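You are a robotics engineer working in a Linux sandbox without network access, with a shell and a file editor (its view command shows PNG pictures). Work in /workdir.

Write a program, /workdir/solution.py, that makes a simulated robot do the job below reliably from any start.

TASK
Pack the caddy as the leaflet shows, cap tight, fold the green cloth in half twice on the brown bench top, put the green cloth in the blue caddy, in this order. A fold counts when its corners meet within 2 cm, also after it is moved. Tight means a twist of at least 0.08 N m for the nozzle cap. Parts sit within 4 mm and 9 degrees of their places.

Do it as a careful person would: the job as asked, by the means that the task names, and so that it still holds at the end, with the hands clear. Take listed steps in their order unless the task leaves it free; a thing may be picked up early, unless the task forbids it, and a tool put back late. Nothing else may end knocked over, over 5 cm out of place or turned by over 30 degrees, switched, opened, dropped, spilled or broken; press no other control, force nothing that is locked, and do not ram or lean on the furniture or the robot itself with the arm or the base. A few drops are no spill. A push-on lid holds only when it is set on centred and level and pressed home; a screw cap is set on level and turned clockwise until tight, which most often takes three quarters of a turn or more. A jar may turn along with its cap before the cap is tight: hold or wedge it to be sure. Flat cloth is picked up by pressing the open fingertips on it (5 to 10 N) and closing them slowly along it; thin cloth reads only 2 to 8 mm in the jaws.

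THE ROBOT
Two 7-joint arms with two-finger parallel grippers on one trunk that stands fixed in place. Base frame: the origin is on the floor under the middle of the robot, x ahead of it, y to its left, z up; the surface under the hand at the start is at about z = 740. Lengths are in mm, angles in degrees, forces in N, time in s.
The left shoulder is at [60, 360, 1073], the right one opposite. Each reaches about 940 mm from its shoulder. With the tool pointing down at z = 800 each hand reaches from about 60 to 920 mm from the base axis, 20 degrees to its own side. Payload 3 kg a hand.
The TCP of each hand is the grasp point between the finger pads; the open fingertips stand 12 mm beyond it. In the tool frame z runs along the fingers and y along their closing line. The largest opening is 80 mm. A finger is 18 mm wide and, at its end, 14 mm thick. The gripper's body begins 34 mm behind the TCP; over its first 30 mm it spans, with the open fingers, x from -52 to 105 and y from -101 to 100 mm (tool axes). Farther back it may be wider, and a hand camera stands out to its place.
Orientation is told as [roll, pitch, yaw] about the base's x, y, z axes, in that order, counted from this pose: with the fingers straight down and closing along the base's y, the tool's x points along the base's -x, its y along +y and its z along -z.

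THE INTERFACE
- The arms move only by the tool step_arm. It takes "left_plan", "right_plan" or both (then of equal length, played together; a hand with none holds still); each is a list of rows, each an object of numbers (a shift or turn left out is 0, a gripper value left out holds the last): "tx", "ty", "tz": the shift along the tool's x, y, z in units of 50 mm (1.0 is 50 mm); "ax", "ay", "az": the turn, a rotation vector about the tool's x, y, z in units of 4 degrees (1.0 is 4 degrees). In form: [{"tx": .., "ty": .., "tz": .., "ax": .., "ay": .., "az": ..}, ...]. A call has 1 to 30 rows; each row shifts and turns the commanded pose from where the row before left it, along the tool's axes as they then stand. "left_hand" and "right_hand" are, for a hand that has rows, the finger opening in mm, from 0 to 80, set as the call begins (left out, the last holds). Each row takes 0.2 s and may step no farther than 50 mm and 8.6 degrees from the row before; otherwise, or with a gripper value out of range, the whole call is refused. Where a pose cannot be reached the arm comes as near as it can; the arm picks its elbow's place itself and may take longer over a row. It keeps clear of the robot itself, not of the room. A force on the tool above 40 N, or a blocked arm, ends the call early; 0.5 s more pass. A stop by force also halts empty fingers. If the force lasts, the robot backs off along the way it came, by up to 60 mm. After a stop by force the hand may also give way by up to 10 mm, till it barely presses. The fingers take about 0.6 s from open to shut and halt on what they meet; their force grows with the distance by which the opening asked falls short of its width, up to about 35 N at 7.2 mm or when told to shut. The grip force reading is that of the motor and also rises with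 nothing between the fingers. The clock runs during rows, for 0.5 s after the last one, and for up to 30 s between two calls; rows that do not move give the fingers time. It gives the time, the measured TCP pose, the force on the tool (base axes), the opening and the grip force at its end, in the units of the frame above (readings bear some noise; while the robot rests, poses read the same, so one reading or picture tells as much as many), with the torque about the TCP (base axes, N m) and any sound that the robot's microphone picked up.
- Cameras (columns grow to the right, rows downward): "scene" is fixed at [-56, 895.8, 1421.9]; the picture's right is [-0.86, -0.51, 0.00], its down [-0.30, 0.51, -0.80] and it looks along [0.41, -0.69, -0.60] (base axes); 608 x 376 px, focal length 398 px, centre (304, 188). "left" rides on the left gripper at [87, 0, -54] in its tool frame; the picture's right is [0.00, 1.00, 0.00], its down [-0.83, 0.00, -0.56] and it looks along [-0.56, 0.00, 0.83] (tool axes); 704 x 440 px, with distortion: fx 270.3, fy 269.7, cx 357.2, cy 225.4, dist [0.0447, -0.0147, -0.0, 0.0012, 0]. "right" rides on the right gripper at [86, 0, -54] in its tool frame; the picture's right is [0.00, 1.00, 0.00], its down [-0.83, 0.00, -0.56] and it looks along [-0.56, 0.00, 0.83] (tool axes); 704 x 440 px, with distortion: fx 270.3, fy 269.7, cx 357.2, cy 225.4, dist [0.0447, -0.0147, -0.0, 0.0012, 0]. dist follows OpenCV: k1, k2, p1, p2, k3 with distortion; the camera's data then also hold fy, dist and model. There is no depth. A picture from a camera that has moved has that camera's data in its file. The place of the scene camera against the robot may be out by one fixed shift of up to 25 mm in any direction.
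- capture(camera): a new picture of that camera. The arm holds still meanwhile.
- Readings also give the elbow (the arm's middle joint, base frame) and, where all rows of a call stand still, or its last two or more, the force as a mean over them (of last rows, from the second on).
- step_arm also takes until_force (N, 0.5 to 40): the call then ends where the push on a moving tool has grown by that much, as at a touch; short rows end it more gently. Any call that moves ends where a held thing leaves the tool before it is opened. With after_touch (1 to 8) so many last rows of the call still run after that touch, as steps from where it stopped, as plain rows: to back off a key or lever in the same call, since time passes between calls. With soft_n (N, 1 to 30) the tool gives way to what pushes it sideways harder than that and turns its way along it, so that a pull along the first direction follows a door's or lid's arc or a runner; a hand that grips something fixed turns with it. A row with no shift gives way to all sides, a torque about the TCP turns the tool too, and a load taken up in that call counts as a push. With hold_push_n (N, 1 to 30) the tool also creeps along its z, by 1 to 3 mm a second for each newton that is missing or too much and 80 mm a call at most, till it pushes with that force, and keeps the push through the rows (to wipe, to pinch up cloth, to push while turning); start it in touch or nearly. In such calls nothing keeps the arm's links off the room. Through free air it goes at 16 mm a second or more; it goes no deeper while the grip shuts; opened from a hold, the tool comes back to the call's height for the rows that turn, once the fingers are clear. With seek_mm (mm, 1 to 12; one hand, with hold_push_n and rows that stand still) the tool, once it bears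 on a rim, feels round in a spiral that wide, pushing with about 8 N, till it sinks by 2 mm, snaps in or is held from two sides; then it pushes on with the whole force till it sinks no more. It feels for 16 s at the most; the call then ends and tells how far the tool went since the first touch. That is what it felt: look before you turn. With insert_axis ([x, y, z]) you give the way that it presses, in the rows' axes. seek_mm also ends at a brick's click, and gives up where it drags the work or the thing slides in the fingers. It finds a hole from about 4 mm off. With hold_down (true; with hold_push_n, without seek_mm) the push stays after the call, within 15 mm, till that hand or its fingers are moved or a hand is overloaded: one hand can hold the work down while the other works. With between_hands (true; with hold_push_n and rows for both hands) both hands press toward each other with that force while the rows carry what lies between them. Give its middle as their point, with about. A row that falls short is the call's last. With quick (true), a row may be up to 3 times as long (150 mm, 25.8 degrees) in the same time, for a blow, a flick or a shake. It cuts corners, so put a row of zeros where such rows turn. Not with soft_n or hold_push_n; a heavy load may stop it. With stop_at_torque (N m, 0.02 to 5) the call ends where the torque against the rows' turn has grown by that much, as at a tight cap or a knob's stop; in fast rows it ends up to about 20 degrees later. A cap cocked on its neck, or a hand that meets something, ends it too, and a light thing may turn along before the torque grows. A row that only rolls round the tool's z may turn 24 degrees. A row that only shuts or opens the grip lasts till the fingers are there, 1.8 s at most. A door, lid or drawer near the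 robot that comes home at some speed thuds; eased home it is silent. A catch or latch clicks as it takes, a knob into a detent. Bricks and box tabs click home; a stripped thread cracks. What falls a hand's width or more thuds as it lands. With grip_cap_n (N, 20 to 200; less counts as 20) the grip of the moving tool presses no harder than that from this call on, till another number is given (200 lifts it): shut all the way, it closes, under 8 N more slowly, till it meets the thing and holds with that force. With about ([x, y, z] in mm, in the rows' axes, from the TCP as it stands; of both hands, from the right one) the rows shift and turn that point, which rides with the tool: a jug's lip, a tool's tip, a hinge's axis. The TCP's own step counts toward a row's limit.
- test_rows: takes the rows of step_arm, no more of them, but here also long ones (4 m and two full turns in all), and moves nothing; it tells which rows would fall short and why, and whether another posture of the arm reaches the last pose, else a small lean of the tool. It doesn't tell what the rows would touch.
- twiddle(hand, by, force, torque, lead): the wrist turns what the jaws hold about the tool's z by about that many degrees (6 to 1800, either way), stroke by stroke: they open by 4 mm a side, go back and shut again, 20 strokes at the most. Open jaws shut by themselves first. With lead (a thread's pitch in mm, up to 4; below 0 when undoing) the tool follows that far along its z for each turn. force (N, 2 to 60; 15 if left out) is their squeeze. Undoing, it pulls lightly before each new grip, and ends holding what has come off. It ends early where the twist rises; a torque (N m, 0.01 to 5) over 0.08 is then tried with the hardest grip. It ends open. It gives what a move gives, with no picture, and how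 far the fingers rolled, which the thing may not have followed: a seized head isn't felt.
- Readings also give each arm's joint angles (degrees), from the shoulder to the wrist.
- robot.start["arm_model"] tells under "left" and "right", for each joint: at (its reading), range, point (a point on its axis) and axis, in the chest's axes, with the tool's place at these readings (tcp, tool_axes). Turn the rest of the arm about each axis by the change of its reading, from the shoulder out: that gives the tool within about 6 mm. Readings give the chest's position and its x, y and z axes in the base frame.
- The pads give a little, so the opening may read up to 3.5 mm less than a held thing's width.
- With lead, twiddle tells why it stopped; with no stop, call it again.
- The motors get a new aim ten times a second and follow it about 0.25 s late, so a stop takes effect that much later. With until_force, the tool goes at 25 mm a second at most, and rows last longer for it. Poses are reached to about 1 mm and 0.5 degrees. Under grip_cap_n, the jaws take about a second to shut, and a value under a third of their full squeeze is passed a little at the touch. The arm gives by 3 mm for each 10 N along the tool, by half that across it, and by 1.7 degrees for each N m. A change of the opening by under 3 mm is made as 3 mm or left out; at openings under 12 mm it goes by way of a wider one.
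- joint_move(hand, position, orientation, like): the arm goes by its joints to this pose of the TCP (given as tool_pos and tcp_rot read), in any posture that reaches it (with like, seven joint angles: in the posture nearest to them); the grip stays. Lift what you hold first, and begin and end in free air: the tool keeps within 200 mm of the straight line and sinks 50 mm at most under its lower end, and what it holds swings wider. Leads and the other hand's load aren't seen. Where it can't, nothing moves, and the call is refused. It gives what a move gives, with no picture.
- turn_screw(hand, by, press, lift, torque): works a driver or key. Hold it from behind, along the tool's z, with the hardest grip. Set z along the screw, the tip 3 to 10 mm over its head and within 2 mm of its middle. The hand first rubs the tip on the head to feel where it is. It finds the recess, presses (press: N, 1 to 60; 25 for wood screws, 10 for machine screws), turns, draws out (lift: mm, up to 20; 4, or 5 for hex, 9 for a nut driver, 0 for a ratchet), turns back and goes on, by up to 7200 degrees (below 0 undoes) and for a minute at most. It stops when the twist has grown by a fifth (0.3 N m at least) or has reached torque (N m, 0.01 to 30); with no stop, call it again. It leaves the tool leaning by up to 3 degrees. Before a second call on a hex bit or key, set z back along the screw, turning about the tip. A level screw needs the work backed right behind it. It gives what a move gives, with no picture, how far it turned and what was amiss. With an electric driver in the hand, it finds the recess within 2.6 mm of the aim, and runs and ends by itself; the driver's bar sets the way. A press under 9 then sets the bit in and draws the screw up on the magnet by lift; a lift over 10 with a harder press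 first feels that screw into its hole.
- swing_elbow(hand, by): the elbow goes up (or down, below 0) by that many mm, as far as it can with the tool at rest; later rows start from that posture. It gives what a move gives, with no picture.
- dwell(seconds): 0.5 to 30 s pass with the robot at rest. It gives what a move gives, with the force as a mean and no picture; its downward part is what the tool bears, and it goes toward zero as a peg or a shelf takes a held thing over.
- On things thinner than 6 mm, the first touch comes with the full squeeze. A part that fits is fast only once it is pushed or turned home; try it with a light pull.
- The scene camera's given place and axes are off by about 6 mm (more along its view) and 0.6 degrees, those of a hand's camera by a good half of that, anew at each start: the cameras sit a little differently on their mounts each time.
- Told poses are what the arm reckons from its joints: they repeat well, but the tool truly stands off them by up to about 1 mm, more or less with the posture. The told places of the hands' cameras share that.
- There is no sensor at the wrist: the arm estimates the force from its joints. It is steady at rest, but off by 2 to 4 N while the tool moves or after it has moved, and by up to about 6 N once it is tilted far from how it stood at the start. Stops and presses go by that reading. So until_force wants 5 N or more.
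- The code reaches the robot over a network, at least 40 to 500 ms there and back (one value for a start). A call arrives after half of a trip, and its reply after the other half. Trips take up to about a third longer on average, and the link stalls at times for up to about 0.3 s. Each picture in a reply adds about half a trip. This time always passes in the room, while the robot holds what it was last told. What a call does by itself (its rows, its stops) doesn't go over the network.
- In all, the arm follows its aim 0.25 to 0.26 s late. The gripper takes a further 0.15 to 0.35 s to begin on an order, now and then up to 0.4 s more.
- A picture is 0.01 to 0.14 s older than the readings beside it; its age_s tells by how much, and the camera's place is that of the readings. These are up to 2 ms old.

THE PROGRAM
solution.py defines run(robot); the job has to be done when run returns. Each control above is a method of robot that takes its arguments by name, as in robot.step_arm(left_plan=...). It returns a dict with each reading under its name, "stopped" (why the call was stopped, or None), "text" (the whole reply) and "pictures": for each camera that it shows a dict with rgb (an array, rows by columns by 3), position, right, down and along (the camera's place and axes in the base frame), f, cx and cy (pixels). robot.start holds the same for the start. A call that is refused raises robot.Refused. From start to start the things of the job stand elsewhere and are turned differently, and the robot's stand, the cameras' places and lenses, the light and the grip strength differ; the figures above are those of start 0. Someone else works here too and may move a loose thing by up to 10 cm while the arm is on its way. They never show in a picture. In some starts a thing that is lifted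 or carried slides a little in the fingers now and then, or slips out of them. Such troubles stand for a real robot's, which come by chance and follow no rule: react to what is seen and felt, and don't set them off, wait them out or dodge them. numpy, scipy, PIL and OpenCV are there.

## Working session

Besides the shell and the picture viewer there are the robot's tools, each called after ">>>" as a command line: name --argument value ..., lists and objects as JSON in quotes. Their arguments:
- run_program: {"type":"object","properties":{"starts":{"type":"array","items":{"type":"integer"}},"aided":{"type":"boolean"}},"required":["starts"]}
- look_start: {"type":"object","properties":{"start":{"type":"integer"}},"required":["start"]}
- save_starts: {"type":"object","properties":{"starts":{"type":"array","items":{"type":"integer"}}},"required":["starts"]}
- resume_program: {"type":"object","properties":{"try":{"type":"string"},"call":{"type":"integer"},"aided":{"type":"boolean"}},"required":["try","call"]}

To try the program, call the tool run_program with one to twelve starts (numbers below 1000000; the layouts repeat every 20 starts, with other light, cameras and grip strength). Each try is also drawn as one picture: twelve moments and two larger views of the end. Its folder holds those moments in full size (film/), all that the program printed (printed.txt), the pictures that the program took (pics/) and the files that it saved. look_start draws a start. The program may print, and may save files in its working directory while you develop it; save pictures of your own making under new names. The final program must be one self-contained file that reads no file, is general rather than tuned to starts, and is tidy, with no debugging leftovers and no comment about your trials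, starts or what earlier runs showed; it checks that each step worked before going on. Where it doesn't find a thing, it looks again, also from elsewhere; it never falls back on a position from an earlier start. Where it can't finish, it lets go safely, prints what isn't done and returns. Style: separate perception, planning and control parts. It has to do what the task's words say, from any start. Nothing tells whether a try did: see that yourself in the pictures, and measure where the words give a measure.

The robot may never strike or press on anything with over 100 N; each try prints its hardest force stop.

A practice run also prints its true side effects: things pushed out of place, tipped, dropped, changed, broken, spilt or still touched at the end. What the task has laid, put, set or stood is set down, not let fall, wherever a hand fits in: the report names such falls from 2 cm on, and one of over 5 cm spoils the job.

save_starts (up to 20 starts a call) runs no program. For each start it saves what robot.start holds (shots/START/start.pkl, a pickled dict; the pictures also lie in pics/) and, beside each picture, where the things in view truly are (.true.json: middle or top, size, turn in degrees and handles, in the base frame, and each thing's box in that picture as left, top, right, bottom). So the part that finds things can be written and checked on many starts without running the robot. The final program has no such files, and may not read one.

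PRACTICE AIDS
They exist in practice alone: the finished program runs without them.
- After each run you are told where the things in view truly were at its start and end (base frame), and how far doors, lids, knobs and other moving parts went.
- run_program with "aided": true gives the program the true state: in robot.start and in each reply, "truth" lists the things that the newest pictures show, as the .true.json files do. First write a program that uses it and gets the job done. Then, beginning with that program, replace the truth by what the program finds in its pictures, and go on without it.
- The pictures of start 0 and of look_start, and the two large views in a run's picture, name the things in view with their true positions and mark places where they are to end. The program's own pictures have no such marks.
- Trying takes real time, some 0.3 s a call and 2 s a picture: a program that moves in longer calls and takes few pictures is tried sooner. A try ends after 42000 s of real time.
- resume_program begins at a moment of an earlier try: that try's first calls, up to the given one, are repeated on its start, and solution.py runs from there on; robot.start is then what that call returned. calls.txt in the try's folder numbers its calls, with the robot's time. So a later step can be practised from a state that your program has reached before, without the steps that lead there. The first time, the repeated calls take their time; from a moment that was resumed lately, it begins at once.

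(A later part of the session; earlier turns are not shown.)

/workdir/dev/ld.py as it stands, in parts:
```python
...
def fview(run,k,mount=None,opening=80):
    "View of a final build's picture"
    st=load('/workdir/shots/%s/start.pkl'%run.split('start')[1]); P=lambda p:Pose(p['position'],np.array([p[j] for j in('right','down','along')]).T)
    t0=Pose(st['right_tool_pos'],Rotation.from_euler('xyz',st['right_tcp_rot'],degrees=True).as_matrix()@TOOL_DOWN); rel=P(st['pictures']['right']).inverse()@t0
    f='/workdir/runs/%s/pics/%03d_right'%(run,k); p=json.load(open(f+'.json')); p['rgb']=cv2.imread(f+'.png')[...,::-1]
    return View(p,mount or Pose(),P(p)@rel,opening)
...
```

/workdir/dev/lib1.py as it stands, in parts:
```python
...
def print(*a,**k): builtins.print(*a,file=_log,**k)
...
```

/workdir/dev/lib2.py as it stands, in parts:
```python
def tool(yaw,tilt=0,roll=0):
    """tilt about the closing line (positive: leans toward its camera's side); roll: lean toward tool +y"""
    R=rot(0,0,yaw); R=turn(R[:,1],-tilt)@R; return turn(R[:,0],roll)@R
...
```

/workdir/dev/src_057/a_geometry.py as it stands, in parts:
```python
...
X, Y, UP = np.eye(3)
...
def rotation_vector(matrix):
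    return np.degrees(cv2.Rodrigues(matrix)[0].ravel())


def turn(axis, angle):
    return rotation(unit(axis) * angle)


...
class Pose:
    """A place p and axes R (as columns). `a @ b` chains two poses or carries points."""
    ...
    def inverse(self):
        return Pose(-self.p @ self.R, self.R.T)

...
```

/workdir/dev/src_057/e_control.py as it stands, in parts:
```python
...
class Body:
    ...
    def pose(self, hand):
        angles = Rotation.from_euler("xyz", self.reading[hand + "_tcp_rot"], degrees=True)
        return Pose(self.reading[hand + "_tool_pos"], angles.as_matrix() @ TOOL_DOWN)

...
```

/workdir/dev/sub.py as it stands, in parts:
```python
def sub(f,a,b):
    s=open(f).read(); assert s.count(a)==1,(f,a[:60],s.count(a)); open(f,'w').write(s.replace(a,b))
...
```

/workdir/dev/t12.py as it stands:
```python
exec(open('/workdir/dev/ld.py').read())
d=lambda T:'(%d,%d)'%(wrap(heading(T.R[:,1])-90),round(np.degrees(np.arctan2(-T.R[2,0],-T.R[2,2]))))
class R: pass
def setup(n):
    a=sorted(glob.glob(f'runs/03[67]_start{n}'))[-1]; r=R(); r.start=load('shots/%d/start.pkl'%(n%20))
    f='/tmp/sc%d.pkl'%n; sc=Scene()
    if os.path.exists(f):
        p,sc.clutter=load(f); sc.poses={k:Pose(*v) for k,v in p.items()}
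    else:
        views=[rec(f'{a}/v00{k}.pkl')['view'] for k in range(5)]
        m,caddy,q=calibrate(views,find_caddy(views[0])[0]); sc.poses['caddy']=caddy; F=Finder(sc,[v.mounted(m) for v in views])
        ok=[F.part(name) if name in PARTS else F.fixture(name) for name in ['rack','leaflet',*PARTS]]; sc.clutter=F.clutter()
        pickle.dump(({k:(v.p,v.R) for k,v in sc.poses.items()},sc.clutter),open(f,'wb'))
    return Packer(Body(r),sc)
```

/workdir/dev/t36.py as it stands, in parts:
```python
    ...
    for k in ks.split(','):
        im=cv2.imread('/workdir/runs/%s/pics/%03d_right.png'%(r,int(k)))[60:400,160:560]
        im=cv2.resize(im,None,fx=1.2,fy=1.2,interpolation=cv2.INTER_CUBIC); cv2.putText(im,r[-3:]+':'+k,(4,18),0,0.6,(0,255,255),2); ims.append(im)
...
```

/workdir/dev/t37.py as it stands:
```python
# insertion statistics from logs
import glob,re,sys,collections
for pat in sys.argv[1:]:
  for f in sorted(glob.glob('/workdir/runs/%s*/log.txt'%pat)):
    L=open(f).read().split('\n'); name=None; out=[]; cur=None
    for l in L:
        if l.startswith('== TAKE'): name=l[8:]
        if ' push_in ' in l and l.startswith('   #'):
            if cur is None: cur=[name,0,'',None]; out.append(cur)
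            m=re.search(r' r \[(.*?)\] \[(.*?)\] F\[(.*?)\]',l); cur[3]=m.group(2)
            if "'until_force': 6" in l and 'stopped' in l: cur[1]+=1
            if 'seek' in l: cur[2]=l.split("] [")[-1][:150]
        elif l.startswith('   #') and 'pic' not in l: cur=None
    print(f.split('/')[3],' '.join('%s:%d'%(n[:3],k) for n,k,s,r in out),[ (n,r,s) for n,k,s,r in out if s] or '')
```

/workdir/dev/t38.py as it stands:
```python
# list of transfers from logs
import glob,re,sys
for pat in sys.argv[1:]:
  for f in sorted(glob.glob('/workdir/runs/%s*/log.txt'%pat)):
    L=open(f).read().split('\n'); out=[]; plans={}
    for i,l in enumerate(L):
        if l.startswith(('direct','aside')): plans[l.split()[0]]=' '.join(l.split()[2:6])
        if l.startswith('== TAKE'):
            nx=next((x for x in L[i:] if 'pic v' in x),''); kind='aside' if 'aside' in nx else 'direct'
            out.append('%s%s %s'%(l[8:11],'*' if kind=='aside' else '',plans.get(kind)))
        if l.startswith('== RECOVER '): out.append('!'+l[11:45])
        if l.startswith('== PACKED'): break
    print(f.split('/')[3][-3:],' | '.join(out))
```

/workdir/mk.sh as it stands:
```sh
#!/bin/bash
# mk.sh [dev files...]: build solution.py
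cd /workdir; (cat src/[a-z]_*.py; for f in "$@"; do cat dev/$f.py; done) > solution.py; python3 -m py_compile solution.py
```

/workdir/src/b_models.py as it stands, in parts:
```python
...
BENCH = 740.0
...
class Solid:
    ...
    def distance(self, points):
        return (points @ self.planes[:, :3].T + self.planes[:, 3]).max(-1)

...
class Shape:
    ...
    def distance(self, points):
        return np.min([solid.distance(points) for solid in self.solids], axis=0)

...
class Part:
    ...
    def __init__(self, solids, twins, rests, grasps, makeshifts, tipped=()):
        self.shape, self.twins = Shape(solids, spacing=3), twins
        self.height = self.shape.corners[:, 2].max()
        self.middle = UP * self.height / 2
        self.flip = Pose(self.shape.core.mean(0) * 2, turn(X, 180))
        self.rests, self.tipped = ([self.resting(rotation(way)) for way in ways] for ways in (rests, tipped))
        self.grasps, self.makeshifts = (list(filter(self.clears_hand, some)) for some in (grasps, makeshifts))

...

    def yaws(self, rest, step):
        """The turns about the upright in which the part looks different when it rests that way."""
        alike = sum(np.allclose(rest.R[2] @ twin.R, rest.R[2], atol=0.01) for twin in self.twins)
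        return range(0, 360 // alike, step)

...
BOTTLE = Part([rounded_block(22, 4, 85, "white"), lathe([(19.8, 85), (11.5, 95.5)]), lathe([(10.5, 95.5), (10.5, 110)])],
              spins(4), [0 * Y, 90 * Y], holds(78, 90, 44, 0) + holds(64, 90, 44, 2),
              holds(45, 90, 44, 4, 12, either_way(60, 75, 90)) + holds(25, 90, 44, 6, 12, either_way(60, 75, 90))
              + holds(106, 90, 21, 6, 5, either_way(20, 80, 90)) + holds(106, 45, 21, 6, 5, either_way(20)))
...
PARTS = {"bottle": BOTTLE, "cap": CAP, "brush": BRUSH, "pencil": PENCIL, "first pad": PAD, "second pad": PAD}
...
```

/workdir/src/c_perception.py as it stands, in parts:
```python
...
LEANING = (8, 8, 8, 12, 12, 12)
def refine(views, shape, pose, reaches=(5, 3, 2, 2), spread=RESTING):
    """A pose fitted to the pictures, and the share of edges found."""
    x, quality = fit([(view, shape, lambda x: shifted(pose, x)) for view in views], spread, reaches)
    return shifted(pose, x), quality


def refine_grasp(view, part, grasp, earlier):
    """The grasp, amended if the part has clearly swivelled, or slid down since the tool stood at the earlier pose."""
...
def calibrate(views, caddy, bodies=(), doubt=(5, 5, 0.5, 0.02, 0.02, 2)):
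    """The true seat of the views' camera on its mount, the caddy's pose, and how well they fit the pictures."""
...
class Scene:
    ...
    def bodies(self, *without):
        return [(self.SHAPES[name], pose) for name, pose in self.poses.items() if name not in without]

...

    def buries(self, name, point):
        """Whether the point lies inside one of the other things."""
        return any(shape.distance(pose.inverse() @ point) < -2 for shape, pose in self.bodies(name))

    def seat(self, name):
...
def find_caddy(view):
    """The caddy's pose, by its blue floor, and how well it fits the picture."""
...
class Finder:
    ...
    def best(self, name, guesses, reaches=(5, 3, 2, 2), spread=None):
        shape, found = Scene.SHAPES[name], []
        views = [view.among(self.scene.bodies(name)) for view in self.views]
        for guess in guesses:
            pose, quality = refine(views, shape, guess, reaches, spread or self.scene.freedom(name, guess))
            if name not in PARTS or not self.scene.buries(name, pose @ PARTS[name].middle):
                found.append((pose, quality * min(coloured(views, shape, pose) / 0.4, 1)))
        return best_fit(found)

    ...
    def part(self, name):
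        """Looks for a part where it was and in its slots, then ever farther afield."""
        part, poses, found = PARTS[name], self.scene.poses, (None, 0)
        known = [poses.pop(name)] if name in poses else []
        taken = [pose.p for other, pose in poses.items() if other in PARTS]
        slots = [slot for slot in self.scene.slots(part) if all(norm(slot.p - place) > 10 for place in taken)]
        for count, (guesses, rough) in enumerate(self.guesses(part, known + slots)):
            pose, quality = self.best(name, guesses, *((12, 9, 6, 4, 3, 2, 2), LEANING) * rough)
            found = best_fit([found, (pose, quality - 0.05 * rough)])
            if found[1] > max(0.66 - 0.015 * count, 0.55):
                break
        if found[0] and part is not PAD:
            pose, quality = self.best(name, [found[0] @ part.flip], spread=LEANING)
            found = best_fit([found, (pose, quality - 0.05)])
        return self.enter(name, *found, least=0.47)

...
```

```bash
cd /workdir; cat /tmp/a.py; cat dev/ld.py; cat dev/sub.py; cat dev/t31.py; sed -n 136,152p src/c_perception.py
```

```text
exec(open('/workdir/dev/ld.py').read())
_e=Finder.enter
def ent(s,name,pose,q,least):
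    global t0
    print('  ',name,ps(pose),'%.2f'%q,'%.0fs'%(time.time()-t0),flush=True); t0=time.time(); return _e(s,name,pose,q,least)
Finder.enter=ent; t0=time.time()
A=(('057_start816',[70,73,75,78,82]),('057_start809',[264,266,268,270,272]),('057_start814',[264,266,268,271,273]),('057_start814',[367,369,371,373,375]),('057_start814',[309,311,313,315,317]),('057_start814',[286,288,290,292,294]))
for R,ks in A[int(sys.argv[1])::2]:
    print(R,ks); sc,m,views,F=fsurvey(R,ks,('rack','cap','bottle','brush','pencil'))
import glob,pickle,os,sys,time
for _f in sorted(glob.glob('/workdir/src/[a-y]_*.py')): exec(compile(open(_f).read(),_f,'exec'))
np.set_printoptions(precision=2,suppress=True,linewidth=200)
def load(f): return pickle.load(open(f,'rb'))
def draw(view,items,scale=3,crop=True,pad=15):
    im=cv2.resize(view.rgb[...,::-1].clip(0,255).astype(np.uint8),None,fx=scale,fy=scale,interpolation=cv2.INTER_CUBIC); allp=[]
    for shape,pose in items:
        e=shape.visible_edges(pose.inverse()@view.pose.p); P=pose@e.points; P=P[view.shows(P)] if len(P) else P
        if not len(P): continue
        px=view.pixels(P); allp.append(px)
        for u in (px+.5)*scale-.5: cv2.circle(im,tuple(int(round(a*8)) for a in u),8,(0,255,0),-1,cv2.LINE_AA,3)
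    if crop and allp:
        a=np.vstack(allp); lo=np.maximum(a.min(0)-pad,0)*scale; hi=(a.max(0)+pad)*scale; im=im[int(lo[1]):int(hi[1]),int(lo[0]):int(hi[0])]
    return im
def sheet(ims,cols,size=None,f='/workdir/dev/v.png'):
    w,h=size or (max(i.shape[1] for i in ims),max(i.shape[0] for i in ims)); out=np.zeros((-(-len(ims)//cols)*h,cols*w,3),np.uint8)
    for k,i in enumerate(ims):
        s=min(w/i.shape[1],h/i.shape[0]); i=cv2.resize(i,(min(w,int(i.shape[1]*s)),min(h,int(i.shape[0]*s))),interpolation=cv2.INTER_AREA if s<1 else cv2.INTER_CUBIC) if size else i
        out[k//cols*h:k//cols*h+i.shape[0],k%cols*w:k%cols*w+i.shape[1]]=i
    cv2.imwrite(f,out)
def rec(f):
    d=load(f); d['pic']['rgb']=cv2.imdecode(d['pic']['rgb'],1); r=d['reading']; h=d['cam']
    if h in HANDS:
        d['tool']=Pose(r[h+'_tool_pos'],Rotation.from_euler('xyz',r[h+'_tcp_rot'],degrees=True).as_matrix()@TOOL_DOWN)
        d['view']=View(d['pic'],Pose(*d['mount']),d['tool'],r[h+'_grip_width'])
    else: d['view']=View(d['pic'])
    d['scene']={k:Pose(*v) for k,v in d['scene'].items()}; return d
import json
def fview(run,k,mount=None,opening=80):
    "View of a final build's picture"
    st=load('/workdir/shots/%s/start.pkl'%run.split('start')[1]); P=lambda p:Pose(p['position'],np.array([p[j] for j in('right','down','along')]).T)
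    t0=Pose(st['right_tool_pos'],Rotation.from_euler('xyz',st['right_tcp_rot'],degrees=True).as_matrix()@TOOL_DOWN); rel=P(st['pictures']['right']).inverse()@t0
    f='/workdir/runs/%s/pics/%03d_right'%(run,k); p=json.load(open(f+'.json')); p['rgb']=cv2.imread(f+'.png')[...,::-1]
    return View(p,mount or Pose(),P(p)@rel,opening)
def fsurvey(run,ks,names=('rack','leaflet',*PARTS),sc=None):
    views=[fview(run,k) for k in ks]; c,q0=find_caddy(views[0]); m,caddy,q=calibrate(views,c); views=[v.mounted(m) for v in views]
    sc=sc or Scene(); sc.poses['caddy']=caddy; F=Finder(sc,views)
    for n in names: (F.part if n in PARTS else F.fixture)(n)
    return sc,m,views,F
def ps(T): return '%s/%s'%(np.round(T.p,1),np.round([heading(T.R[:,0]) if T.R[2,2]>.7 else heading(T.R[:,2]),np.degrees(np.arccos(np.clip(T.R[2,2],-1,1)))],1)) if T is not None else 'None'
def sub(f,a,b):
    s=open(f).read(); assert s.count(a)==1,(f,a[:60],s.count(a)); open(f,'w').write(s.replace(a,b))
A,B,C,D,E,F,G,Z=['/workdir/src/%s.py'%n for n in('a_geometry','b_models','c_perception','d_planning','e_control','f_packing','g_folding','z_run')]
def between(f,a,b,new):
    s=open(f).read(); i=s.index(a); j=s.index(b,i) if b else len(s); open(f,'w').write(s[:i]+new+s[j:])
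T='/workdir/src/d_two_hands.py'; S='/workdir/src/c_sight.py'
exec(open('/workdir/dev/ld.py').read())
import re
TN={'bottle':'square bottle','cap':'nozzle cap','brush':'round brush','pencil':'flat pencil','first pad':'clamp pad','second pad':'clamp pad'}
_e=Finder.enter; Q={}
def ent(s,name,pose,q,least): Q[name]=q; return _e(s,name,pose,q,least)
Finder.enter=ent
for a in sys.argv[1:]:
  for run in sorted(glob.glob('runs/'+a.split(':')[0])):
    L=open(run+'/log.txt').read().split('\n')
    k0=[int(re.search(r'pic v(\d+)',l).group(1)) for l in L if 'survey>overview>look_from>look' in l]
    for k in ([int(a.split(':')[1])] if ':' in a else list(dict.fromkeys(k0[:2]+k0[-1:]))):
        t=time.time()
        try: ds=[rec(f'{run}/v{j:03d}.pkl') for j in range(k,k+5)]
        except Exception: continue
        if not all('survey' in d['where'] for d in ds) or any('overview' in d['where'] for d in ds[1:]): continue
        views=[d['view'] for d in ds]; c,q0=find_caddy(views[0]); m,caddy,q=calibrate(views,c); views=[v.mounted(m) for v in views]
        sc=Scene(); sc.poses['caddy']=caddy; F=Finder(sc,views); out=[]; tr=[x for d in ds for x in d['truth'] or []]
        for name in ['rack','leaflet',*PARTS]:
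            ok=F.part(name) if name in PARTS else F.fixture(name)
            if not ok: out.append('%s MISSING %.2f'%(name,Q[name])); continue
            e=min([norm(sc.poses[name]@PARTS[name].middle-x['centre']) for x in tr if x['name']==TN[name] and 'centre' in x],default=-1) if name in PARTS else 0
            out.append('%s %.2f'%(name[:3],Q[name])+(' ERR%.1f'%e if e>2.5 else ''))
        print(run[5:],k,'%.2f'%q,' | '.join(out),'%.0fs'%(time.time()-t),flush=True)
        return np.concatenate([misses(view, match, posed(x), mounted and view.told @ mounted(x))
                               for (view, _, posed), match in zip(sights, matches)])

    for reach in reaches:
        for view, _, _ in sights if mounted else ():
            view.pose = view.told @ mounted(x)
        matches = [match_edges(view, shape, posed(x), reach) for view, shape, posed in sights]
        weights, found = (np.concatenate([getattr(m, name) for m in matches]) for name in ("weights", "found"))
        error = residuals(x)
        slopes = np.stack([(residuals(x + step) - error) / 0.01 for step in np.eye(len(x)) * 0.01], 1)
        step = np.zeros(len(x))
        for scale in (reach, reach / 2, reach / 3, reach / 4):
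            trust = weights * found / (1 + ((error + slopes @ step) / scale) ** 2) ** 2
            step = -np.linalg.solve(slopes.T * trust @ slopes + np.diag(spread ** -2),
                                    slopes.T * trust @ error + x / spread ** 2)
        x = x + step
    hits = weights * found * np.exp(-(residuals(x) / 1.2) ** 2)
```

```bash
cd /workdir; sed -n 152,185p src/c_perception.py
```

```text
    hits = weights * found * np.exp(-(residuals(x) / 1.2) ** 2)
    return x, hits.sum() / (weights.sum() + 3)


def best_fit(results):
    """Of results that end in a quality, the best one."""
    return max(results, key=lambda result: result[-1], default=(None, 0))


def shifted(pose, x):
    """The pose moved by x[:3] and turned about its own place by x[3:], in base axes."""
    return Pose(pose.p + x[:3], rotation(x[3:6]) @ pose.R)


def slid(pose, x):
    """The pose moved and turned on its support."""
    return shifted(pose, vec(x[0], x[1], 0, 0, 0, x[2]))


RESTING, SLOTTED, LOOSE = (8, 8, 0.3, 0.1, 0.1, 8), (2, 2, 0.3, 0.1, 0.1, 0.2), (8, 8, 4, 4, 4, 8)
LEANING = (8, 8, 8, 12, 12, 12)


def refine(views, shape, pose, reaches=(5, 3, 2, 2), spread=RESTING):
    """A pose fitted to the pictures, and the share of edges found."""
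    x, quality = fit([(view, shape, lambda x: shifted(pose, x)) for view in views], spread, reaches)
    return shifted(pose, x), quality


def refine_grasp(view, part, grasp, earlier):
    """The grasp, amended if the part has clearly swivelled, or slid down since the tool stood at the earlier pose."""
    def attempt(down, slide, swivel):
        def moved(x):
            return Pose(down * (slide + x[0]), turn(Y, swivel + x[1]))
```

```bash
cd /workdir; grep -n "buries\|\.flip" src/*.py dev/x*.py; cat > /tmp/e.py <<'EOF'
exec(open('/workdir/dev/sub.py').read())
sub(C,'''    def buries(self, name, point):
        """Whether the point lies inside one of the other things."""
        return any(shape.distance(pose.inverse() @ point) < -2 for shape, pose in self.bodies(name))
''','''    def admits(self, name, pose):
        """Whether a part can be in this pose: above the bench, and not inside another thing."""
        middle, lowest = pose @ PARTS[name].middle, PARTS[name].lowest(pose)
        return lowest > BENCH - 4 and all(shape.distance(other.inverse() @ middle) > -2 for shape, other in self.bodies(name))
''')
sub(C,'''if name not in PARTS or not self.scene.buries(name, pose @ PARTS[name].middle):''','''if name not in PARTS or self.scene.admits(name, pose):''')
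sub(C,'''            if found[1] > max(0.66 - 0.015 * count, 0.55):''','''            if found[1] > max(0.66 - 0.015 * count - 0.1 * (part is BOTTLE), 0.55):''')
sub(C,'''self.best(name, [found[0] @ part.flip], spread=LEANING)''','''self.best(name, part.reversals(found[0]), spread=LEANING)''')
sub(B,'''        self.flip = Pose(self.shape.core.mean(0) * 2, turn(X, 180))
''','')
sub(B,'''    def yaws(self, rest, step):''','''    def lowest(self, pose):
        return (pose @ self.shape.corners)[:, 2].min()

    def reversals(self, pose):
        """Poses with the ends swapped: with the coloured body in the same place, and with the lowest point as low."""
        other = pose @ Pose(self.shape.core.mean(0) * 2, turn(X, 180))
        return [other, other + UP * (self.lowest(pose) - self.lowest(other))]

    def yaws(self, rest, step):''')
EOF
python3 /tmp/e.py; export OMP_NUM_THREADS=1; (timeout 550 python3 /tmp/a.py 0 > /tmp/a0.txt 2>&1 &) ; timeout 550 python3 /tmp/a.py 1 > /tmp/a1.txt 2>&1; sleep 5; cat /tmp/a0.txt /tmp/a1.txt
```

```text
src/b_models.py:190:        self.flip = Pose(self.shape.core.mean(0) * 2, turn(X, 180))
src/c_perception.py:237:    def buries(self, name, point):
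src/c_perception.py:401:            if name not in PARTS or not self.scene.buries(name, pose @ PARTS[name].middle):
src/c_perception.py:441:            pose, quality = self.best(name, [found[0] @ part.flip], spread=LEANING)
057_start816 [70, 73, 75, 78, 82]
   rack [ 438.3 -319.5  739.9]/[0.  0.1] 0.77 6s
   cap [ 565.  -219.8  849.4]/[-9.7 26.8] 0.75 3s
   bottle [ 564.5 -219.6  745.2]/[-0.1  0. ] 0.64 0s
   brush [ 503.5 -319.6  744.6]/[0.  0.1] 0.76 0s
   pencil [ 457.6 -319.8  744.8]/[0.  0.1] 0.71 0s
057_start814 [264, 266, 268, 271, 273]
   rack [ 587.7 -370.8  740.2]/[0.1 0.1] 0.83 6s
   cap [ 713.1 -269.5  841.4]/[0.1 0. ] 0.79 0s
   bottle [ 713.1 -269.4  745.2]/[0.1 0. ] 0.63 0s
   brush [ 656.3 -270.2  745.4]/[0.1 0. ] 0.73 0s
   pencil [ 612.1 -276.8  774.1]/[42.2 79.3] 0.68 3s
057_start814 [309, 311, 313, 315, 317]
   rack [ 587.6 -370.5  739.8]/[0.1 0.1] 0.82 5s
   cap [ 713.4 -269.5  841.2]/[0. 0.] 0.81 0s
   bottle [ 713.3 -269.3  745.1]/[0. 0.] 0.64 0s
   brush [ 655.8 -270.   745.3]/[0. 0.] 0.75 0s
   pencil [ 612.1 -276.5  774.1]/[42.1 79. ] 0.71 2s
057_start809 [264, 266, 268, 270, 272]
   rack [ 487.5 -420.   740.6]/[-0.1  0.1] 0.78 5s
   cap [ 610.2 -320.5  841.9]/[-0.6  0. ] 0.78 0s
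   bottle [ 610.2 -320.2  745.8]/[-0.6  0. ] 0.65 0s
   brush [ 603.2 -114.7  754. ]/[-94.4  88.5] 0.75 2s
   pencil [ 506.6 -419.8  745.5]/[-0.1  0.1] 0.67 0s
057_start814 [367, 369, 371, 373, 375]
   rack [ 587.6 -370.3  740.5]/[0.1 0.1] 0.85 5s
   cap [ 713.  -269.5  841.5]/[0.1 0. ] 0.85 0s
   bottle [ 712.7 -269.4  745.3]/[0.1 0. ] 0.63 0s
   brush [ 655.4 -270.   745.6]/[0.1 0. ] 0.73 0s
   pencil [ 632.7 -278.2  864.3]/[159.2 167.8] 0.73 3s
057_start814 [286, 288, 290, 292, 294]
   rack [ 587.5 -370.4  740.4]/[0.1 0.1] 0.84 5s
   cap [ 713.1 -269.3  841.7]/[0. 0.] 0.83 0s
   bottle [ 712.9 -269.1  745.5]/[0. 0.] 0.63 0s
   brush [ 655.7 -269.8  745.7]/[0. 0.] 0.74 0s
   pencil [ 612.  -276.5  774.6]/[42.2 79.3] 0.71 2s
```

```bash
cd /workdir; export OMP_NUM_THREADS=1; ls runs/057_start814/pics/*right.png | tr '\n' ' ' | sed 's#runs/057_start814/pics/##g; s/_right.png//g'; cat > /tmp/b.py <<'EOF'
exec(open('/workdir/dev/ld.py').read())
R='057_start814'
views=[fview(R,k) for k in [264,266,268,271,273]]; c,q0=find_caddy(views[0]); m,caddy,q=calibrate(views,c)
ks=[int(a) for a in sys.argv[1:]]
for k in ks:
    best=[]
    for name in ('brush','pencil'):
        part=PARTS[name]
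        for g in part.grasps:
            v=fview(R,k,m,g.width-2)
            T=v.tool@g.pose.inverse()
            if T.R[2,2]<0.9: continue
            best.append((refine([v],part.shape,T,(3,2),(.5,.5,.5,.5,.5,.5))[1]+(T.R[2,2]>0.999),name,g,v))
    q,name,g,v=max(best,key=lambda b:b[0]); t=time.time()
    g2=refine_grasp(v,PARTS[name],g,v.tool)
    d=g.pose.inverse()@g2.pose
    print(k,name,'%.2f'%q,g.width,g.pose.p,'->',d.p,rotation_vector(d.R),'%.1fs'%(time.time()-t))
EOF
timeout 500 python3 /tmp/b.py 92 94 116 119 185
```

```text
000 005 007 009 012 014 018 020 028 030 037 044 046 055 057 065 071 078 084 086 093 095 102 108 110 116 119 185 195 200 202 204 206 209 214 216 222 229 235 237 244 246 257 264 266 268 271 273 276 278 286 288 290 292 294 297 299 301 304 306 309 311 313 315 317 321 323 329 335 342 344 350 352 360 367 369 371 373 375 378 380 382 384 387 389 391 393 395 398 400 402 404 Traceback (most recent call last):
  File "/tmp/b.py", line 10, in <module>
    v=fview(R,k,m,g.width-2)
  File "<string>", line 33, in fview
FileNotFoundError: [Errno 2] No such file or directory: '/workdir/runs/057_start814/pics/092_right.json'
```

```bash
cd /workdir; export OMP_NUM_THREADS=1; cat dev/t11.py | head -60; (timeout 570 python3 dev/t11.py 201 202 203 204 205 206 207 208 > /tmp/d0.txt 2>&1 &); timeout 560 python3 dev/t11.py 209 210 211 212 213 214 215 216 219 > /tmp/d1.txt 2>&1; sleep 10; cat /tmp/d0.txt /tmp/d1.txt | cut -c1-220
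```

```text
exec(open('/workdir/dev/t12.py').read())
# dry run of the packing plan on recorded surveys
for a in sys.argv[1:]:
    n=int(a); t=time.time(); P=setup(n); sc=P.scene; out=[]
    def show(k,name,T):
        p=T[0]; out.append('%s%s c%d w%d%s%s'%(k,name[:3],p.cost,p.grasp.width,d(p.pick.tool),d(p.place.tool))) if k or p.cost>14 else None; sc.poses[name]=p.place.frame
    P.set_aside=lambda n,T:show('>>',n,T); P.insert=P.set_on=lambda n,T:show('',n,T); P.tighten=lambda:setattr(P,'tight',True)
    try:
        for _ in range(14):
            if P.undone(): P.step(P.undone()[0])
    except Exception as e: out.append('FAIL '+repr(e))
    print(n,P.undone(),' | '.join(out),'%.0fs'%(time.time()-t),flush=True)
201 [] >>cap c27 w16(-159,-15)(120,0) | cap c14 w30(30,20)(104,-70) | bru c16 w16(-74,-50)(-135,-50) 38s
202 [] >>cap c26 w16(143,-30)(120,0) | cap c17 w30(-150,20)(150,-70) | bru c17 w16(-44,-50)(105,-50) | fir c15 w40(0,20)(0,20) 35s
203 [] >>cap c21 w16(-20,0)(-30,0) | cap c16 w30(59,10)(120,-80) | bru c16 w16(-74,-50)(-134,-50) 34s
204 [] >>cap c20 w16(115,0)(120,0) | cap c14 w30(30,-20)(150,70) | bru c17 w16(-44,-50)(105,-50) | fir c19 w12(7,-50)(90,-50) 38s
205 [] >>bot c14 w44(-76,-40)(-90,-40) | >>cap c29 w8(158,10)(30,10) | cap c15 w30(30,20)(90,-70) | bru c16 w16(-74,-50)(-134,-50) | fir c27 w12(60,-50)(90,-50) 47s
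206 [] cap c15 w30(45,20)(105,-70) | bru c16 w16(-29,-60)(150,-60) | >>sec c62 w40(111,-10)(-180,-10) | >>sec c25 w40(0,20)(-180,-70) 50s
207 [] >>cap c26 w16(-71,-15)(-59,0) | cap c19 w30(30,10)(120,-80) | bru c16 w16(-42,-50)(105,-50) | >>fir c15 w40(47,0)(30,0) | fir c14 w12(120,-60)(90,-60) | sec c21 w12(-76,-50)(90,-50) 50s
208 [] >>cap c20 w16(119,0)(120,0) | cap c15 w30(30,20)(90,-70) | bru c16 w16(-74,-50)(-134,-50) | >>fir c14 w40(0,-10)(-30,-10) 71s
209 [] >>cap c36 w16(-179,0)(-180,0) | cap c16 w30(90,10)(119,-80) | bru c16 w16(-74,-50)(-135,-50) | fir c17 w12(-138,-60)(-90,-60) | sec c15 w40(-67,-20)(0,-20) 60s
210 [] >>cap c25 w30(65,-10)(30,-10) | cap c17 w30(-150,20)(149,-70) | bru c16 w16(-74,-50)(-135,-50) | fir c16 w40(100,-20)(179,-20) 37s
211 [] >>cap c21 w16(42,0)(60,0) | cap c17 w30(-30,20)(89,-70) | bru c17 w16(-75,-50)(-135,-50) | fir c15 w40(99,-20)(179,-20) 33s
212 [] cap c33 w30(-155,-10)(150,80) | bru c17 w16(-44,-50)(105,-50) | fir c27 w12(-89,-60)(90,-60) 35s
213 [] cap c33 w30(144,10)(119,-80) | bru c16 w16(-75,-50)(-135,-50) | fir c30 w40(30,-20)(179,-20) 47s
214 [] >>cap c29 w30(159,-10)(150,-10) | cap c14 w30(-30,20)(104,-70) | bru c17 w16(-75,-50)(-135,-50) 32s
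215 [] >>cap c42 w16(-63,-30)(90,0) | cap c15 w30(0,20)(105,-70) | bru c16 w16(-74,-50)(-134,-50) 42s
216 [] cap c14 w30(115,-20)(149,70) | bru c17 w16(-44,-50)(104,-50) | fir c27 w12(6,-50)(89,-50) 24s
219 [] >>cap c30 w8(145,10)(150,10) | bru c16 w16(-74,-50)(-135,-50) | fir c27 w12(-23,-50)(-90,-50) | >>sec c4 w12(162,0)(120,0) 50s
```

```bash
cd /workdir; export OMP_NUM_THREADS=1; timeout 300 python3 /tmp/b.py 84 86 93 95 116 119 185; cat dev/x26.py; ./mk.sh log x26
```

```text
84 brush 1.20 16 [ 0.  0. 80.] -> [0. 0. 0.] [0. 0. 0.] 0.2s
86 brush 1.16 16 [ 0.  0. 80.] -> [0. 0. 0.] [0. 0. 0.] 0.2s
93 brush 1.25 16 [ 3.45  0.   78.89] -> [0. 0. 0.] [0. 0. 0.] 0.2s
95 brush 1.17 16 [ 0.  0. 80.] -> [0. 0. 0.] [0. 0. 0.] 0.2s
116 pencil 1.75 14 [ 0.  0. 92.] -> [0. 0. 0.] [0. 0. 0.] 0.2s
119 pencil 1.80 14 [ 0.  0. 92.] -> [0. 0. 0.] [0. 0. 0.] 0.2s
185 pencil 1.34 14 [ 0.  0. 92.] -> [-0.62  0.    3.44] [  0.   -10.09   0.  ] 0.2s

# ---------------- dev: packing only, with the truth of the part in hand after each call
def now_truth():
    n=G.get('NOW')
    if not n or not SPY.truth: return ''
    p=BODY.pose('right').p; ts=[t for t in SPY.truth if t['name']==TN[n] and 'centre' in t]
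    if not ts: return ''
    t=min(ts,key=lambda t:norm(p-t['centre'])); return '      T %s %s yaw %s tilt %s'%(n,t['centre'],t['yaw'],t['tilt']) if norm(p-t['centre'])<130 else ''
_call=Body.call
def call(s,*a,**k):
    try: return _call(s,*a,**k)
    finally:
        t=now_truth()
        if t: log(t)
Body.call=call
def _run(robot):
    body,scene=Body(robot),Scene(); P=Packer(body,scene); rec=P.recover
    def stop(t):
        rec(t); G['NT']=G.get('NT',0)+1
        if NT>=4: raise SystemExit
    P.recover=stop
    try: ok=P.run()
    except SystemExit: ok=False
    print('PACKED',ok,P.undone()); log('== PACKED',ok); truths('bottle','cap','brush','pencil','pad','caddy')
```

>>> run_program --starts '[825,839,826,829,834,820]' --aided true

```text
start 825: the program ran to its end; ended at 484 s after 208 calls; force stops 0; side effects: none; picture: runs/061_start825/film.png
truly, at the start (base frame, mm): square bottle middle [686.0, -365.0, 795.0], turned -167.0 degrees; round brush middle [553.0, -370.0, 808.0], turned -90.0 degrees; flat pencil middle [507.0, -370.0, 806.0], turned -90.0 degrees; clamp pad middle [735.0, -254.0, 770.0], turned 56.0 degrees; clamp pad middle [360.0, -321.0, 770.0], turned -119.0 degrees; nozzle cap middle [609.0, -365.0, 755.0], turned -21.0 degrees; green cloth middle [602.0, 249.0, 741.0], its own corners [[360.0, 354.0, 741.0], [446.0, 44.0, 741.0], [835.0, 148.0, 741.0], [748.0, 458.0, 741.0]], 100% lying open; brown bench top top [695.0, 35.0, 740.0], turned -90.0 degrees; blue caddy top [520.0, -125.0, 746.0], turned -90.0 degrees; green rib middle [471.0, -472.0, 761.0], turned -90.0 degrees; blue caddy middle [520.0, -160.0, 761.0], turned -90.0 degrees; black rib middle [466.0, -509.0, 761.0], turned -90.0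 degrees; red rib middle [476.0, -546.0, 761.0], turned -90.0 degrees; tip block middle [662.0, -491.0, 760.0], turned -90.0 degrees; blue rib middle [469.0, -583.0, 761.0], turned -90.0 degrees; white rib middle [464.0, -620.0, 761.0], turned -90.0 degrees
truly, at the end (base frame, mm): square bottle middle [613.0, -270.0, 801.0], turned -180.0 degrees; round brush middle [556.0, -270.0, 809.0], turned -151.0 degrees; flat pencil middle [512.0, -269.0, 807.0], turned -90.0 degrees; clamp pad middle [470.0, -269.0, 776.0], turned 90.0 degrees; clamp pad middle [425.0, -271.0, 776.0], turned -90.0 degrees; nozzle cap middle [613.0, -270.0, 862.0], turned 89.0 degrees; green cloth middle [602.0, 249.0, 741.0], its own corners [[360.0, 354.0, 741.0], [446.0, 44.0, 741.0], [835.0, 148.0, 741.0], [748.0, 458.0, 741.0]], 100% lying open; brown bench top top [695.0, 35.0, 740.0], turned -90.0 degrees; blue caddy top [520.0, -125.0, 746.0], turned -90.0 degrees; green rib middle [471.0, -472.0, 761.0], turned -90.0 degrees; black rib middle [466.0, -509.0, 761.0], turned -90.0 degrees; red rib middle [476.0, -546.0, 761.0], turned -90.0 degrees; tip block middle [662.0, -491.0, 760.0], turned -90.0 degrees; blue rib middle [469.0, -583.0, 761.0], turned -90.0 degrees; locating dowel middle [411.0, 670.0, 765.0], turned -90.0 degrees; clamp screw middle [687.0, 623.0, 831.0], turned -90.0 degrees
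PACKED True []

start 839: the program ran to its end; ended at 424 s after 201 calls; force stops 0; side effects: none; picture: runs/061_start839/film.png
truly, at the start (base frame, mm): square bottle middle [735.0, -358.0, 795.0], turned -120.0 degrees; round brush middle [553.0, -370.0, 808.0], turned -90.0 degrees; flat pencil middle [507.0, -370.0, 806.0], turned -90.0 degrees; clamp pad middle [727.0, -295.0, 770.0], turned -18.0 degrees; clamp pad middle [383.0, -422.0, 770.0], turned 156.0 degrees; nozzle cap middle [561.0, -421.0, 755.0], turned -34.0 degrees; green cloth middle [621.0, 231.0, 741.0], its own corners [[407.0, 387.0, 741.0], [424.0, 66.0, 741.0], [826.0, 82.0, 741.0], [810.0, 403.0, 741.0]], 100% lying open; brown bench top top [695.0, 35.0, 740.0], turned -90.0 degrees; blue caddy top [520.0, -125.0, 746.0], turned -90.0 degrees; blue caddy middle [520.0, -160.0, 761.0], turned -90.0 degrees; green rib middle [471.0, -472.0, 761.0], turned -90.0 degrees; black rib middle [466.0, -509.0, 761.0], turned -90.0 degrees; red rib middle [477.0, -546.0, 761.0], turned -90.0 degrees; blue rib middle [469.0, -583.0, 761.0], turned -90.0 degrees; tip block middle [663.0, -490.0, 760.0], turned -90.0 degrees; clamp screw middle [687.0, 548.0, 831.0], turned -90.0 degrees
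truly, at the end (base frame, mm): square bottle middle [612.0, -270.0, 801.0], turned 179.0 degrees; round brush middle [556.0, -270.0, 809.0], turned -150.0 degrees; flat pencil middle [514.0, -271.0, 807.0], turned -90.0 degrees; clamp pad middle [425.0, -269.0, 776.0], turned -90.0 degrees; clamp pad middle [470.0, -271.0, 776.0], turned 90.0 degrees; nozzle cap middle [612.0, -270.0, 862.0], turned 165.0 degrees; green cloth middle [621.0, 231.0, 741.0], its own corners [[407.0, 387.0, 741.0], [424.0, 66.0, 741.0], [826.0, 82.0, 741.0], [810.0, 403.0, 741.0]], 100% lying open; brown bench top top [695.0, 35.0, 740.0], turned -90.0 degrees; blue caddy top [520.0, -125.0, 746.0], turned -90.0 degrees; green rib middle [471.0, -472.0, 761.0], turned -90.0 degrees; black rib middle [466.0, -509.0, 761.0], turned -90.0 degrees; red rib middle [477.0, -546.0, 761.0], turned -90.0 degrees; tip block middle [663.0, -490.0, 760.0], turned -90.0 degrees; blue rib middle [469.0, -583.0, 761.0], turned -90.0 degrees; locating dowel middle [411.0, 670.0, 765.0], turned -90.0 degrees; clamp screw middle [687.0, 623.0, 831.0], turned -90.0 degrees
PACKED True []

start 826: the program ran to its end; ended at 499 s after 204 calls; force stops 0; side effects: none; picture: runs/061_start826/film.png
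truly, at the start (base frame, mm): square bottle middle [671.0, -266.0, 795.0], turned 62.0 degrees; round brush middle [553.0, -270.0, 808.0], turned -90.0 degrees; flat pencil middle [507.0, -270.0, 806.0], turned -90.0 degrees; clamp pad middle [760.0, -288.0, 770.0], turned -23.0 degrees; clamp pad middle [562.0, -349.0, 746.0], turned 22.0 degrees; nozzle cap middle [749.0, -201.0, 755.0], turned -135.0 degrees; green cloth middle [571.0, 364.0, 741.0], its own corners [[386.0, 553.0, 741.0], [349.0, 234.0, 741.0], [748.0, 183.0, 741.0], [785.0, 502.0, 741.0]], 100% lying open; brown bench top top [695.0, 135.0, 740.0], turned -90.0 degrees; blue caddy top [520.0, -25.0, 746.0], turned -90.0 degrees; blue caddy middle [520.0, -60.0, 761.0], turned -90.0 degrees; tip block middle [663.0, -390.0, 760.0], turned -90.0 degrees; green rib middle [471.0, -372.0, 761.0], turned -90.0 degrees; black rib middle [466.0, -409.0, 761.0], turned -90.0 degrees; red rib middle [477.0, -446.0, 761.0], turned -90.0 degrees; root block middle [678.0, -465.0, 757.0], turned -90.0 degrees; leaflet middle [922.0, -60.0, 873.0], turned -91.0 degrees
truly, at the end (base frame, mm): square bottle middle [613.0, -169.0, 801.0], turned 89.0 degrees; round brush middle [557.0, -169.0, 809.0], turned 86.0 degrees; flat pencil middle [514.0, -169.0, 807.0], turned -90.0 degrees; clamp pad middle [469.0, -169.0, 776.0], turned 90.0 degrees; clamp pad middle [424.0, -169.0, 776.0], turned -90.0 degrees; nozzle cap middle [613.0, -169.0, 862.0], turned 93.0 degrees; green cloth middle [571.0, 364.0, 741.0], its own corners [[386.0, 553.0, 741.0], [349.0, 234.0, 741.0], [748.0, 183.0, 741.0], [785.0, 502.0, 741.0]], 100% lying open; brown bench top top [695.0, 135.0, 740.0], turned -90.0 degrees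; blue caddy top [520.0, -25.0, 746.0], turned -90.0 degrees; green rib middle [471.0, -372.0, 761.0], turned -90.0 degrees; black rib middle [466.0, -409.0, 761.0], turned -90.0 degrees; red rib middle [477.0, -446.0, 761.0], turned -90.0 degrees; tip block middle [663.0, -390.0, 760.0], turned -90.0 degrees; iron weight middle [455.0, 675.0, 770.0], turned -90.0 degrees; clamp screw middle [687.0, 648.0, 831.0], turned -90.0 degrees; clamp screw middle [687.0, 723.0, 831.0], turned -90.0 degrees
PACKED True []

start 829: the program ran to its end; ended at 503 s after 240 calls; force stops 0; side effects: none; picture: runs/061_start829/film.png
truly, at the start (base frame, mm): square bottle middle [748.0, -347.0, 795.0], turned 155.0 degrees; round brush middle [553.0, -420.0, 808.0], turned -90.0 degrees; flat pencil middle [507.0, -420.0, 806.0], turned -90.0 degrees; clamp pad middle [674.0, -438.0, 770.0], turned 41.0 degrees; clamp pad middle [361.0, -397.0, 770.0], turned 22.0 degrees; nozzle cap middle [616.0, -399.0, 755.0], turned -90.0 degrees; green cloth middle [574.0, 139.0, 741.0], its own corners [[383.0, 322.0, 741.0], [356.0, 2.0, 741.0], [757.0, -37.0, 741.0], [784.0, 284.0, 741.0]], 100% lying open; brown bench top top [695.0, -15.0, 740.0], turned -90.0 degrees; blue caddy top [520.0, -175.0, 746.0], turned -90.0 degrees; blue caddy middle [520.0, -210.0, 761.0], turned -90.0 degrees; green rib middle [471.0, -522.0, 761.0], turned -90.0 degrees; tip block middle [662.0, -541.0, 760.0], turned -90.0 degrees; black rib middle [466.0, -559.0, 761.0], turned -90.0 degrees; red rib middle [476.0, -596.0, 761.0], turned -90.0 degrees; root block middle [678.0, -615.0, 757.0], turned -90.0 degrees; blue rib middle [469.0, -633.0, 761.0], turned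 -90.0 degrees
truly, at the end (base frame, mm): square bottle middle [613.0, -321.0, 801.0], turned 179.0 degrees; round brush middle [556.0, -321.0, 809.0], turned -74.0 degrees; flat pencil middle [513.0, -321.0, 807.0], turned -90.0 degrees; clamp pad middle [469.0, -321.0, 776.0], turned 90.0 degrees; clamp pad middle [424.0, -320.0, 776.0], turned 90.0 degrees; nozzle cap middle [613.0, -321.0, 862.0], turned 103.0 degrees; green cloth middle [574.0, 139.0, 741.0], its own corners [[383.0, 322.0, 741.0], [356.0, 2.0, 741.0], [757.0, -37.0, 741.0], [784.0, 284.0, 741.0]], 100% lying open; brown bench top top [695.0, -15.0, 740.0], turned -90.0 degrees; blue caddy top [520.0, -176.0, 746.0], turned -90.0 degrees; green rib middle [471.0, -522.0, 761.0], turned -90.0 degrees; black rib middle [466.0, -559.0, 761.0], turned -90.0 degrees; red rib middle [476.0, -596.0, 761.0], turned -90.0 degrees; tip block middle [662.0, -541.0, 760.0], turned -90.0 degrees; blue rib middle [469.0, -633.0, 761.0], turned -90.0 degrees; locating dowel middle [411.0, 620.0, 765.0], turned -90.0 degrees; root block middle [678.0, -615.0, 757.0], turned -90.0 degrees
PACKED True []

start 834: the program ran to its end; ended at 375 s after 168 calls; force stops 0; side effects: none; picture: runs/061_start834/film.png
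truly, at the start (base frame, mm): square bottle middle [821.0, -322.0, 795.0], turned -71.0 degrees; round brush middle [653.0, -370.0, 808.0], turned -90.0 degrees; flat pencil middle [607.0, -370.0, 806.0], turned -90.0 degrees; clamp pad middle [641.0, -408.0, 770.0], turned 3.0 degrees; clamp pad middle [469.0, -349.0, 770.0], turned 117.0 degrees; nozzle cap middle [748.0, -378.0, 755.0], turned -21.0 degrees; green cloth middle [668.0, 198.0, 741.0], its own corners [[478.0, 382.0, 741.0], [449.0, 62.0, 741.0], [850.0, 22.0, 741.0], [879.0, 342.0, 741.0]], 100% lying open; brown bench top top [795.0, 35.0, 740.0], turned -90.0 degrees; blue caddy top [620.0, -125.0, 746.0], turned -90.0 degrees; white rib middle [564.0, -620.0, 761.0], turned -90.0 degrees; yellow rib middle [574.0, -657.0, 761.0], turned -90.0 degrees; blue rib middle [569.0, -583.0, 761.0], turned -90.0 degrees; main spar middle [495.0, -900.0, 758.0], turned -90.0 degrees; red rib middle [577.0, -546.0, 761.0], turned -90.0 degrees; black rib middle [566.0, -509.0, 761.0], turned -90.0 degrees; hinge spar middle [539.0, -900.0, 758.0], turned -90.0 degrees
truly, at the end (base frame, mm): square bottle middle [713.0, -270.0, 801.0], turned -91.0 degrees; round brush middle [656.0, -270.0, 809.0], turned -151.0 degrees; flat pencil middle [613.0, -270.0, 807.0], turned -90.0 degrees; clamp pad middle [571.0, -270.0, 776.0], turned 90.0 degrees; clamp pad middle [526.0, -270.0, 776.0], turned 90.0 degrees; nozzle cap middle [713.0, -270.0, 862.0], turned 123.0 degrees; green cloth middle [668.0, 198.0, 741.0], its own corners [[478.0, 382.0, 741.0], [449.0, 62.0, 741.0], [850.0, 22.0, 741.0], [879.0, 342.0, 741.0]], 100% lying open; brown bench top top [795.0, 35.0, 740.0], turned -90.0 degrees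; blue caddy top [620.0, -125.0, 746.0], turned -90.0 degrees; green rib middle [571.0, -472.0, 761.0], turned -90.0 degrees; black rib middle [566.0, -509.0, 761.0], turned -90.0 degrees; red rib middle [577.0, -546.0, 761.0], turned -90.0 degrees; tip block middle [763.0, -490.0, 760.0], turned -90.0 degrees; locating dowel middle [511.0, 670.0, 765.0], turned -90.0 degrees; blue rib middle [569.0, -583.0, 761.0], turned -90.0 degrees; root block middle [778.0, -565.0, 757.0], turned -90.0 degrees
PACKED True []

start 820: the program ran to its end; ended at 581 s after 303 calls; force stops 0; side effects: none; picture: runs/061_start820/film.png
truly, at the start (base frame, mm): square bottle middle [741.0, -323.0, 795.0], turned -169.0 degrees; round brush middle [453.0, -270.0, 808.0], turned -90.0 degrees; flat pencil middle [407.0, -270.0, 806.0], turned -90.0 degrees; clamp pad middle [301.0, -324.0, 770.0], turned -11.0 degrees; clamp pad middle [604.0, -280.0, 770.0], turned -74.0 degrees; nozzle cap middle [601.0, -163.0, 755.0], turned -84.0 degrees; green cloth middle [484.0, 323.0, 741.0], its own corners [[299.0, 512.0, 741.0], [262.0, 192.0, 741.0], [662.0, 142.0, 741.0], [698.0, 462.0, 741.0]], 100% lying open; brown bench top top [595.0, 135.0, 740.0], turned -90.0 degrees; blue caddy top [420.0, -25.0, 746.0], turned -90.0 degrees; tip block middle [563.0, -390.0, 760.0], turned -90.0 degrees; root block middle [578.0, -465.0, 757.0], turned -90.0 degrees; green rib middle [371.0, -372.0, 761.0], turned -90.0 degrees; blue caddy middle [420.0, -60.0, 761.0], turned -90.0 degrees; black rib middle [366.0, -409.0, 761.0], turned -90.0 degrees; red rib middle [377.0, -446.0, 761.0], turned -90.0 degrees; hinge bracket middle [548.0, -520.0, 754.0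], turned -90.0 degrees
truly, at the end (base frame, mm): square bottle middle [513.0, -170.0, 801.0], turned -92.0 degrees; round brush middle [456.0, -169.0, 809.0], turned 60.0 degrees; flat pencil middle [413.0, -170.0, 807.0], turned -90.0 degrees; clamp pad middle [325.0, -171.0, 776.0], turned 90.0 degrees; clamp pad middle [370.0, -171.0, 776.0], turned 90.0 degrees; nozzle cap middle [513.0, -170.0, 862.0], turned 152.0 degrees; green cloth middle [484.0, 323.0, 741.0], its own corners [[299.0, 512.0, 741.0], [262.0, 192.0, 741.0], [662.0, 142.0, 741.0], [698.0, 462.0, 741.0]], 100% lying open; brown bench top top [595.0, 135.0, 740.0], turned -90.0 degrees; blue caddy top [420.0, -25.0, 746.0], turned -90.0 degrees; clamp screw middle [587.0, 648.0, 831.0], turned -90.0 degrees; clamp screw middle [587.0, 723.0, 831.0], turned -90.0 degrees; tip block middle [563.0, -390.0, 760.0], turned -90.0 degrees; green rib middle [371.0, -372.0, 761.0], turned -90.0 degrees; black rib middle [366.0, -409.0, 761.0], turned -90.0 degrees; upright c-clamp middle [570.0, 648.0, 793.0], turned -90.0 degrees; upright c-clamp middle [570.0, 723.0, 793.0], turned -90.0 degrees
Packing: the bottle is not where it was
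Packing: the bottle is not where it was
PACKED True []
```

```bash
cd /workdir; export OMP_NUM_THREADS=1; python3 dev/t38.py 061 | cut -c1-250; python3 dev/t37.py 061 | cut -c1-200 | tail -50
```

```text
820 bot c8 w44/62 (-78,-40) (0,-40) | cap* c25 w16/34 (6,-30) (0,0) | cap c17 w30/48 (90,10) (105,-80) | !the bottle is not where it was | cap c17 w30/48 (90,10) (105,-80) | !the bottle is not where it was | cap c19 w30/48 (90,10) (105,-80) | bru c18
825 bot* c14 w44/62 (-77,-40) (-90,-40) | cap* c33 w8/26 (159,10) (150,10) | bot c7 w44/62 (0,-40) (0,-40) | cap c17 w30/48 (150,10) (104,-80) | bru c17 w16/34 (-75,-50) (-135,-50) | pen c0 w14/32 (0,0) (0,0) | fir c26 w40/58 (146,-20) (179,-20) | se
826 bot c7 w44/62 (61,-40) (90,-40) | cap c16 w30/48 (45,20) (90,-70) | bru c17 w16/34 (-29,-60) (149,-60) | pen c0 w14/32 (0,0) (0,0) | fir c10 w40/58 (67,-20) (-179,-20) | sec* c61 w40/58 (111,-10) (-180,-10) | sec* c27 w40/58 (-180,20) (-180,-70) 
829 bru* c50 w16/34 (90,-70) (90,19) | fir* c15 w12/30 (41,0) (90,0) | bot c7 w44/62 (64,40) (89,40) | cap* c33 w8/26 (90,10) (90,10) | cap c17 w30/48 (90,10) (119,-80) | bru c25 w16/24 (90,9) (119,-80) | pen c0 w14/32 (0,0) (0,0) | fir c14 w12/30 (9
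834 bot c12 w44/62 (108,-40) (89,-40) | cap c25 w30/48 (159,10) (119,-80) | bru c17 w16/34 (-75,-50) (-135,-50) | pen c0 w14/32 (0,0) (0,0) | fir c6 w40/58 (93,-20) (179,-20) | sec c2 w40/58 (26,0) (0,0)
839 bot c8 w44/62 (150,-40) (89,-40) | cap* c30 w8/16 (145,10) (150,10) | cap c13 w30/48 (150,20) (149,-70) | bru c17 w16/34 (-74,-50) (-135,-50) | pen c0 w14/32 (0,0) (0,0) | fir c27 w12/30 (-23,-50) (-90,-50) | sec* c9 w12/30 (162,0) (150,0) | sec 
061_start820 bot:0 cap:1 bru:0 pen:7 pen:10 fir:0 sec:0 
061_start825 bot:0 cap:2 bru:0 pen:0 fir:0 sec:1 
061_start826 bot:0 cap:1 bru:0 pen:0 fir:0 sec:2 
061_start829 bot:0 cap:0 bru:0 pen:7 pen:0 fir:0 sec:0 
061_start834 bot:0 cap:0 bru:0 pen:0 fir:0 sec:2 
061_start839 bot:0 cap:0 bru:0 pen:0 fir:0 sec:0 
```

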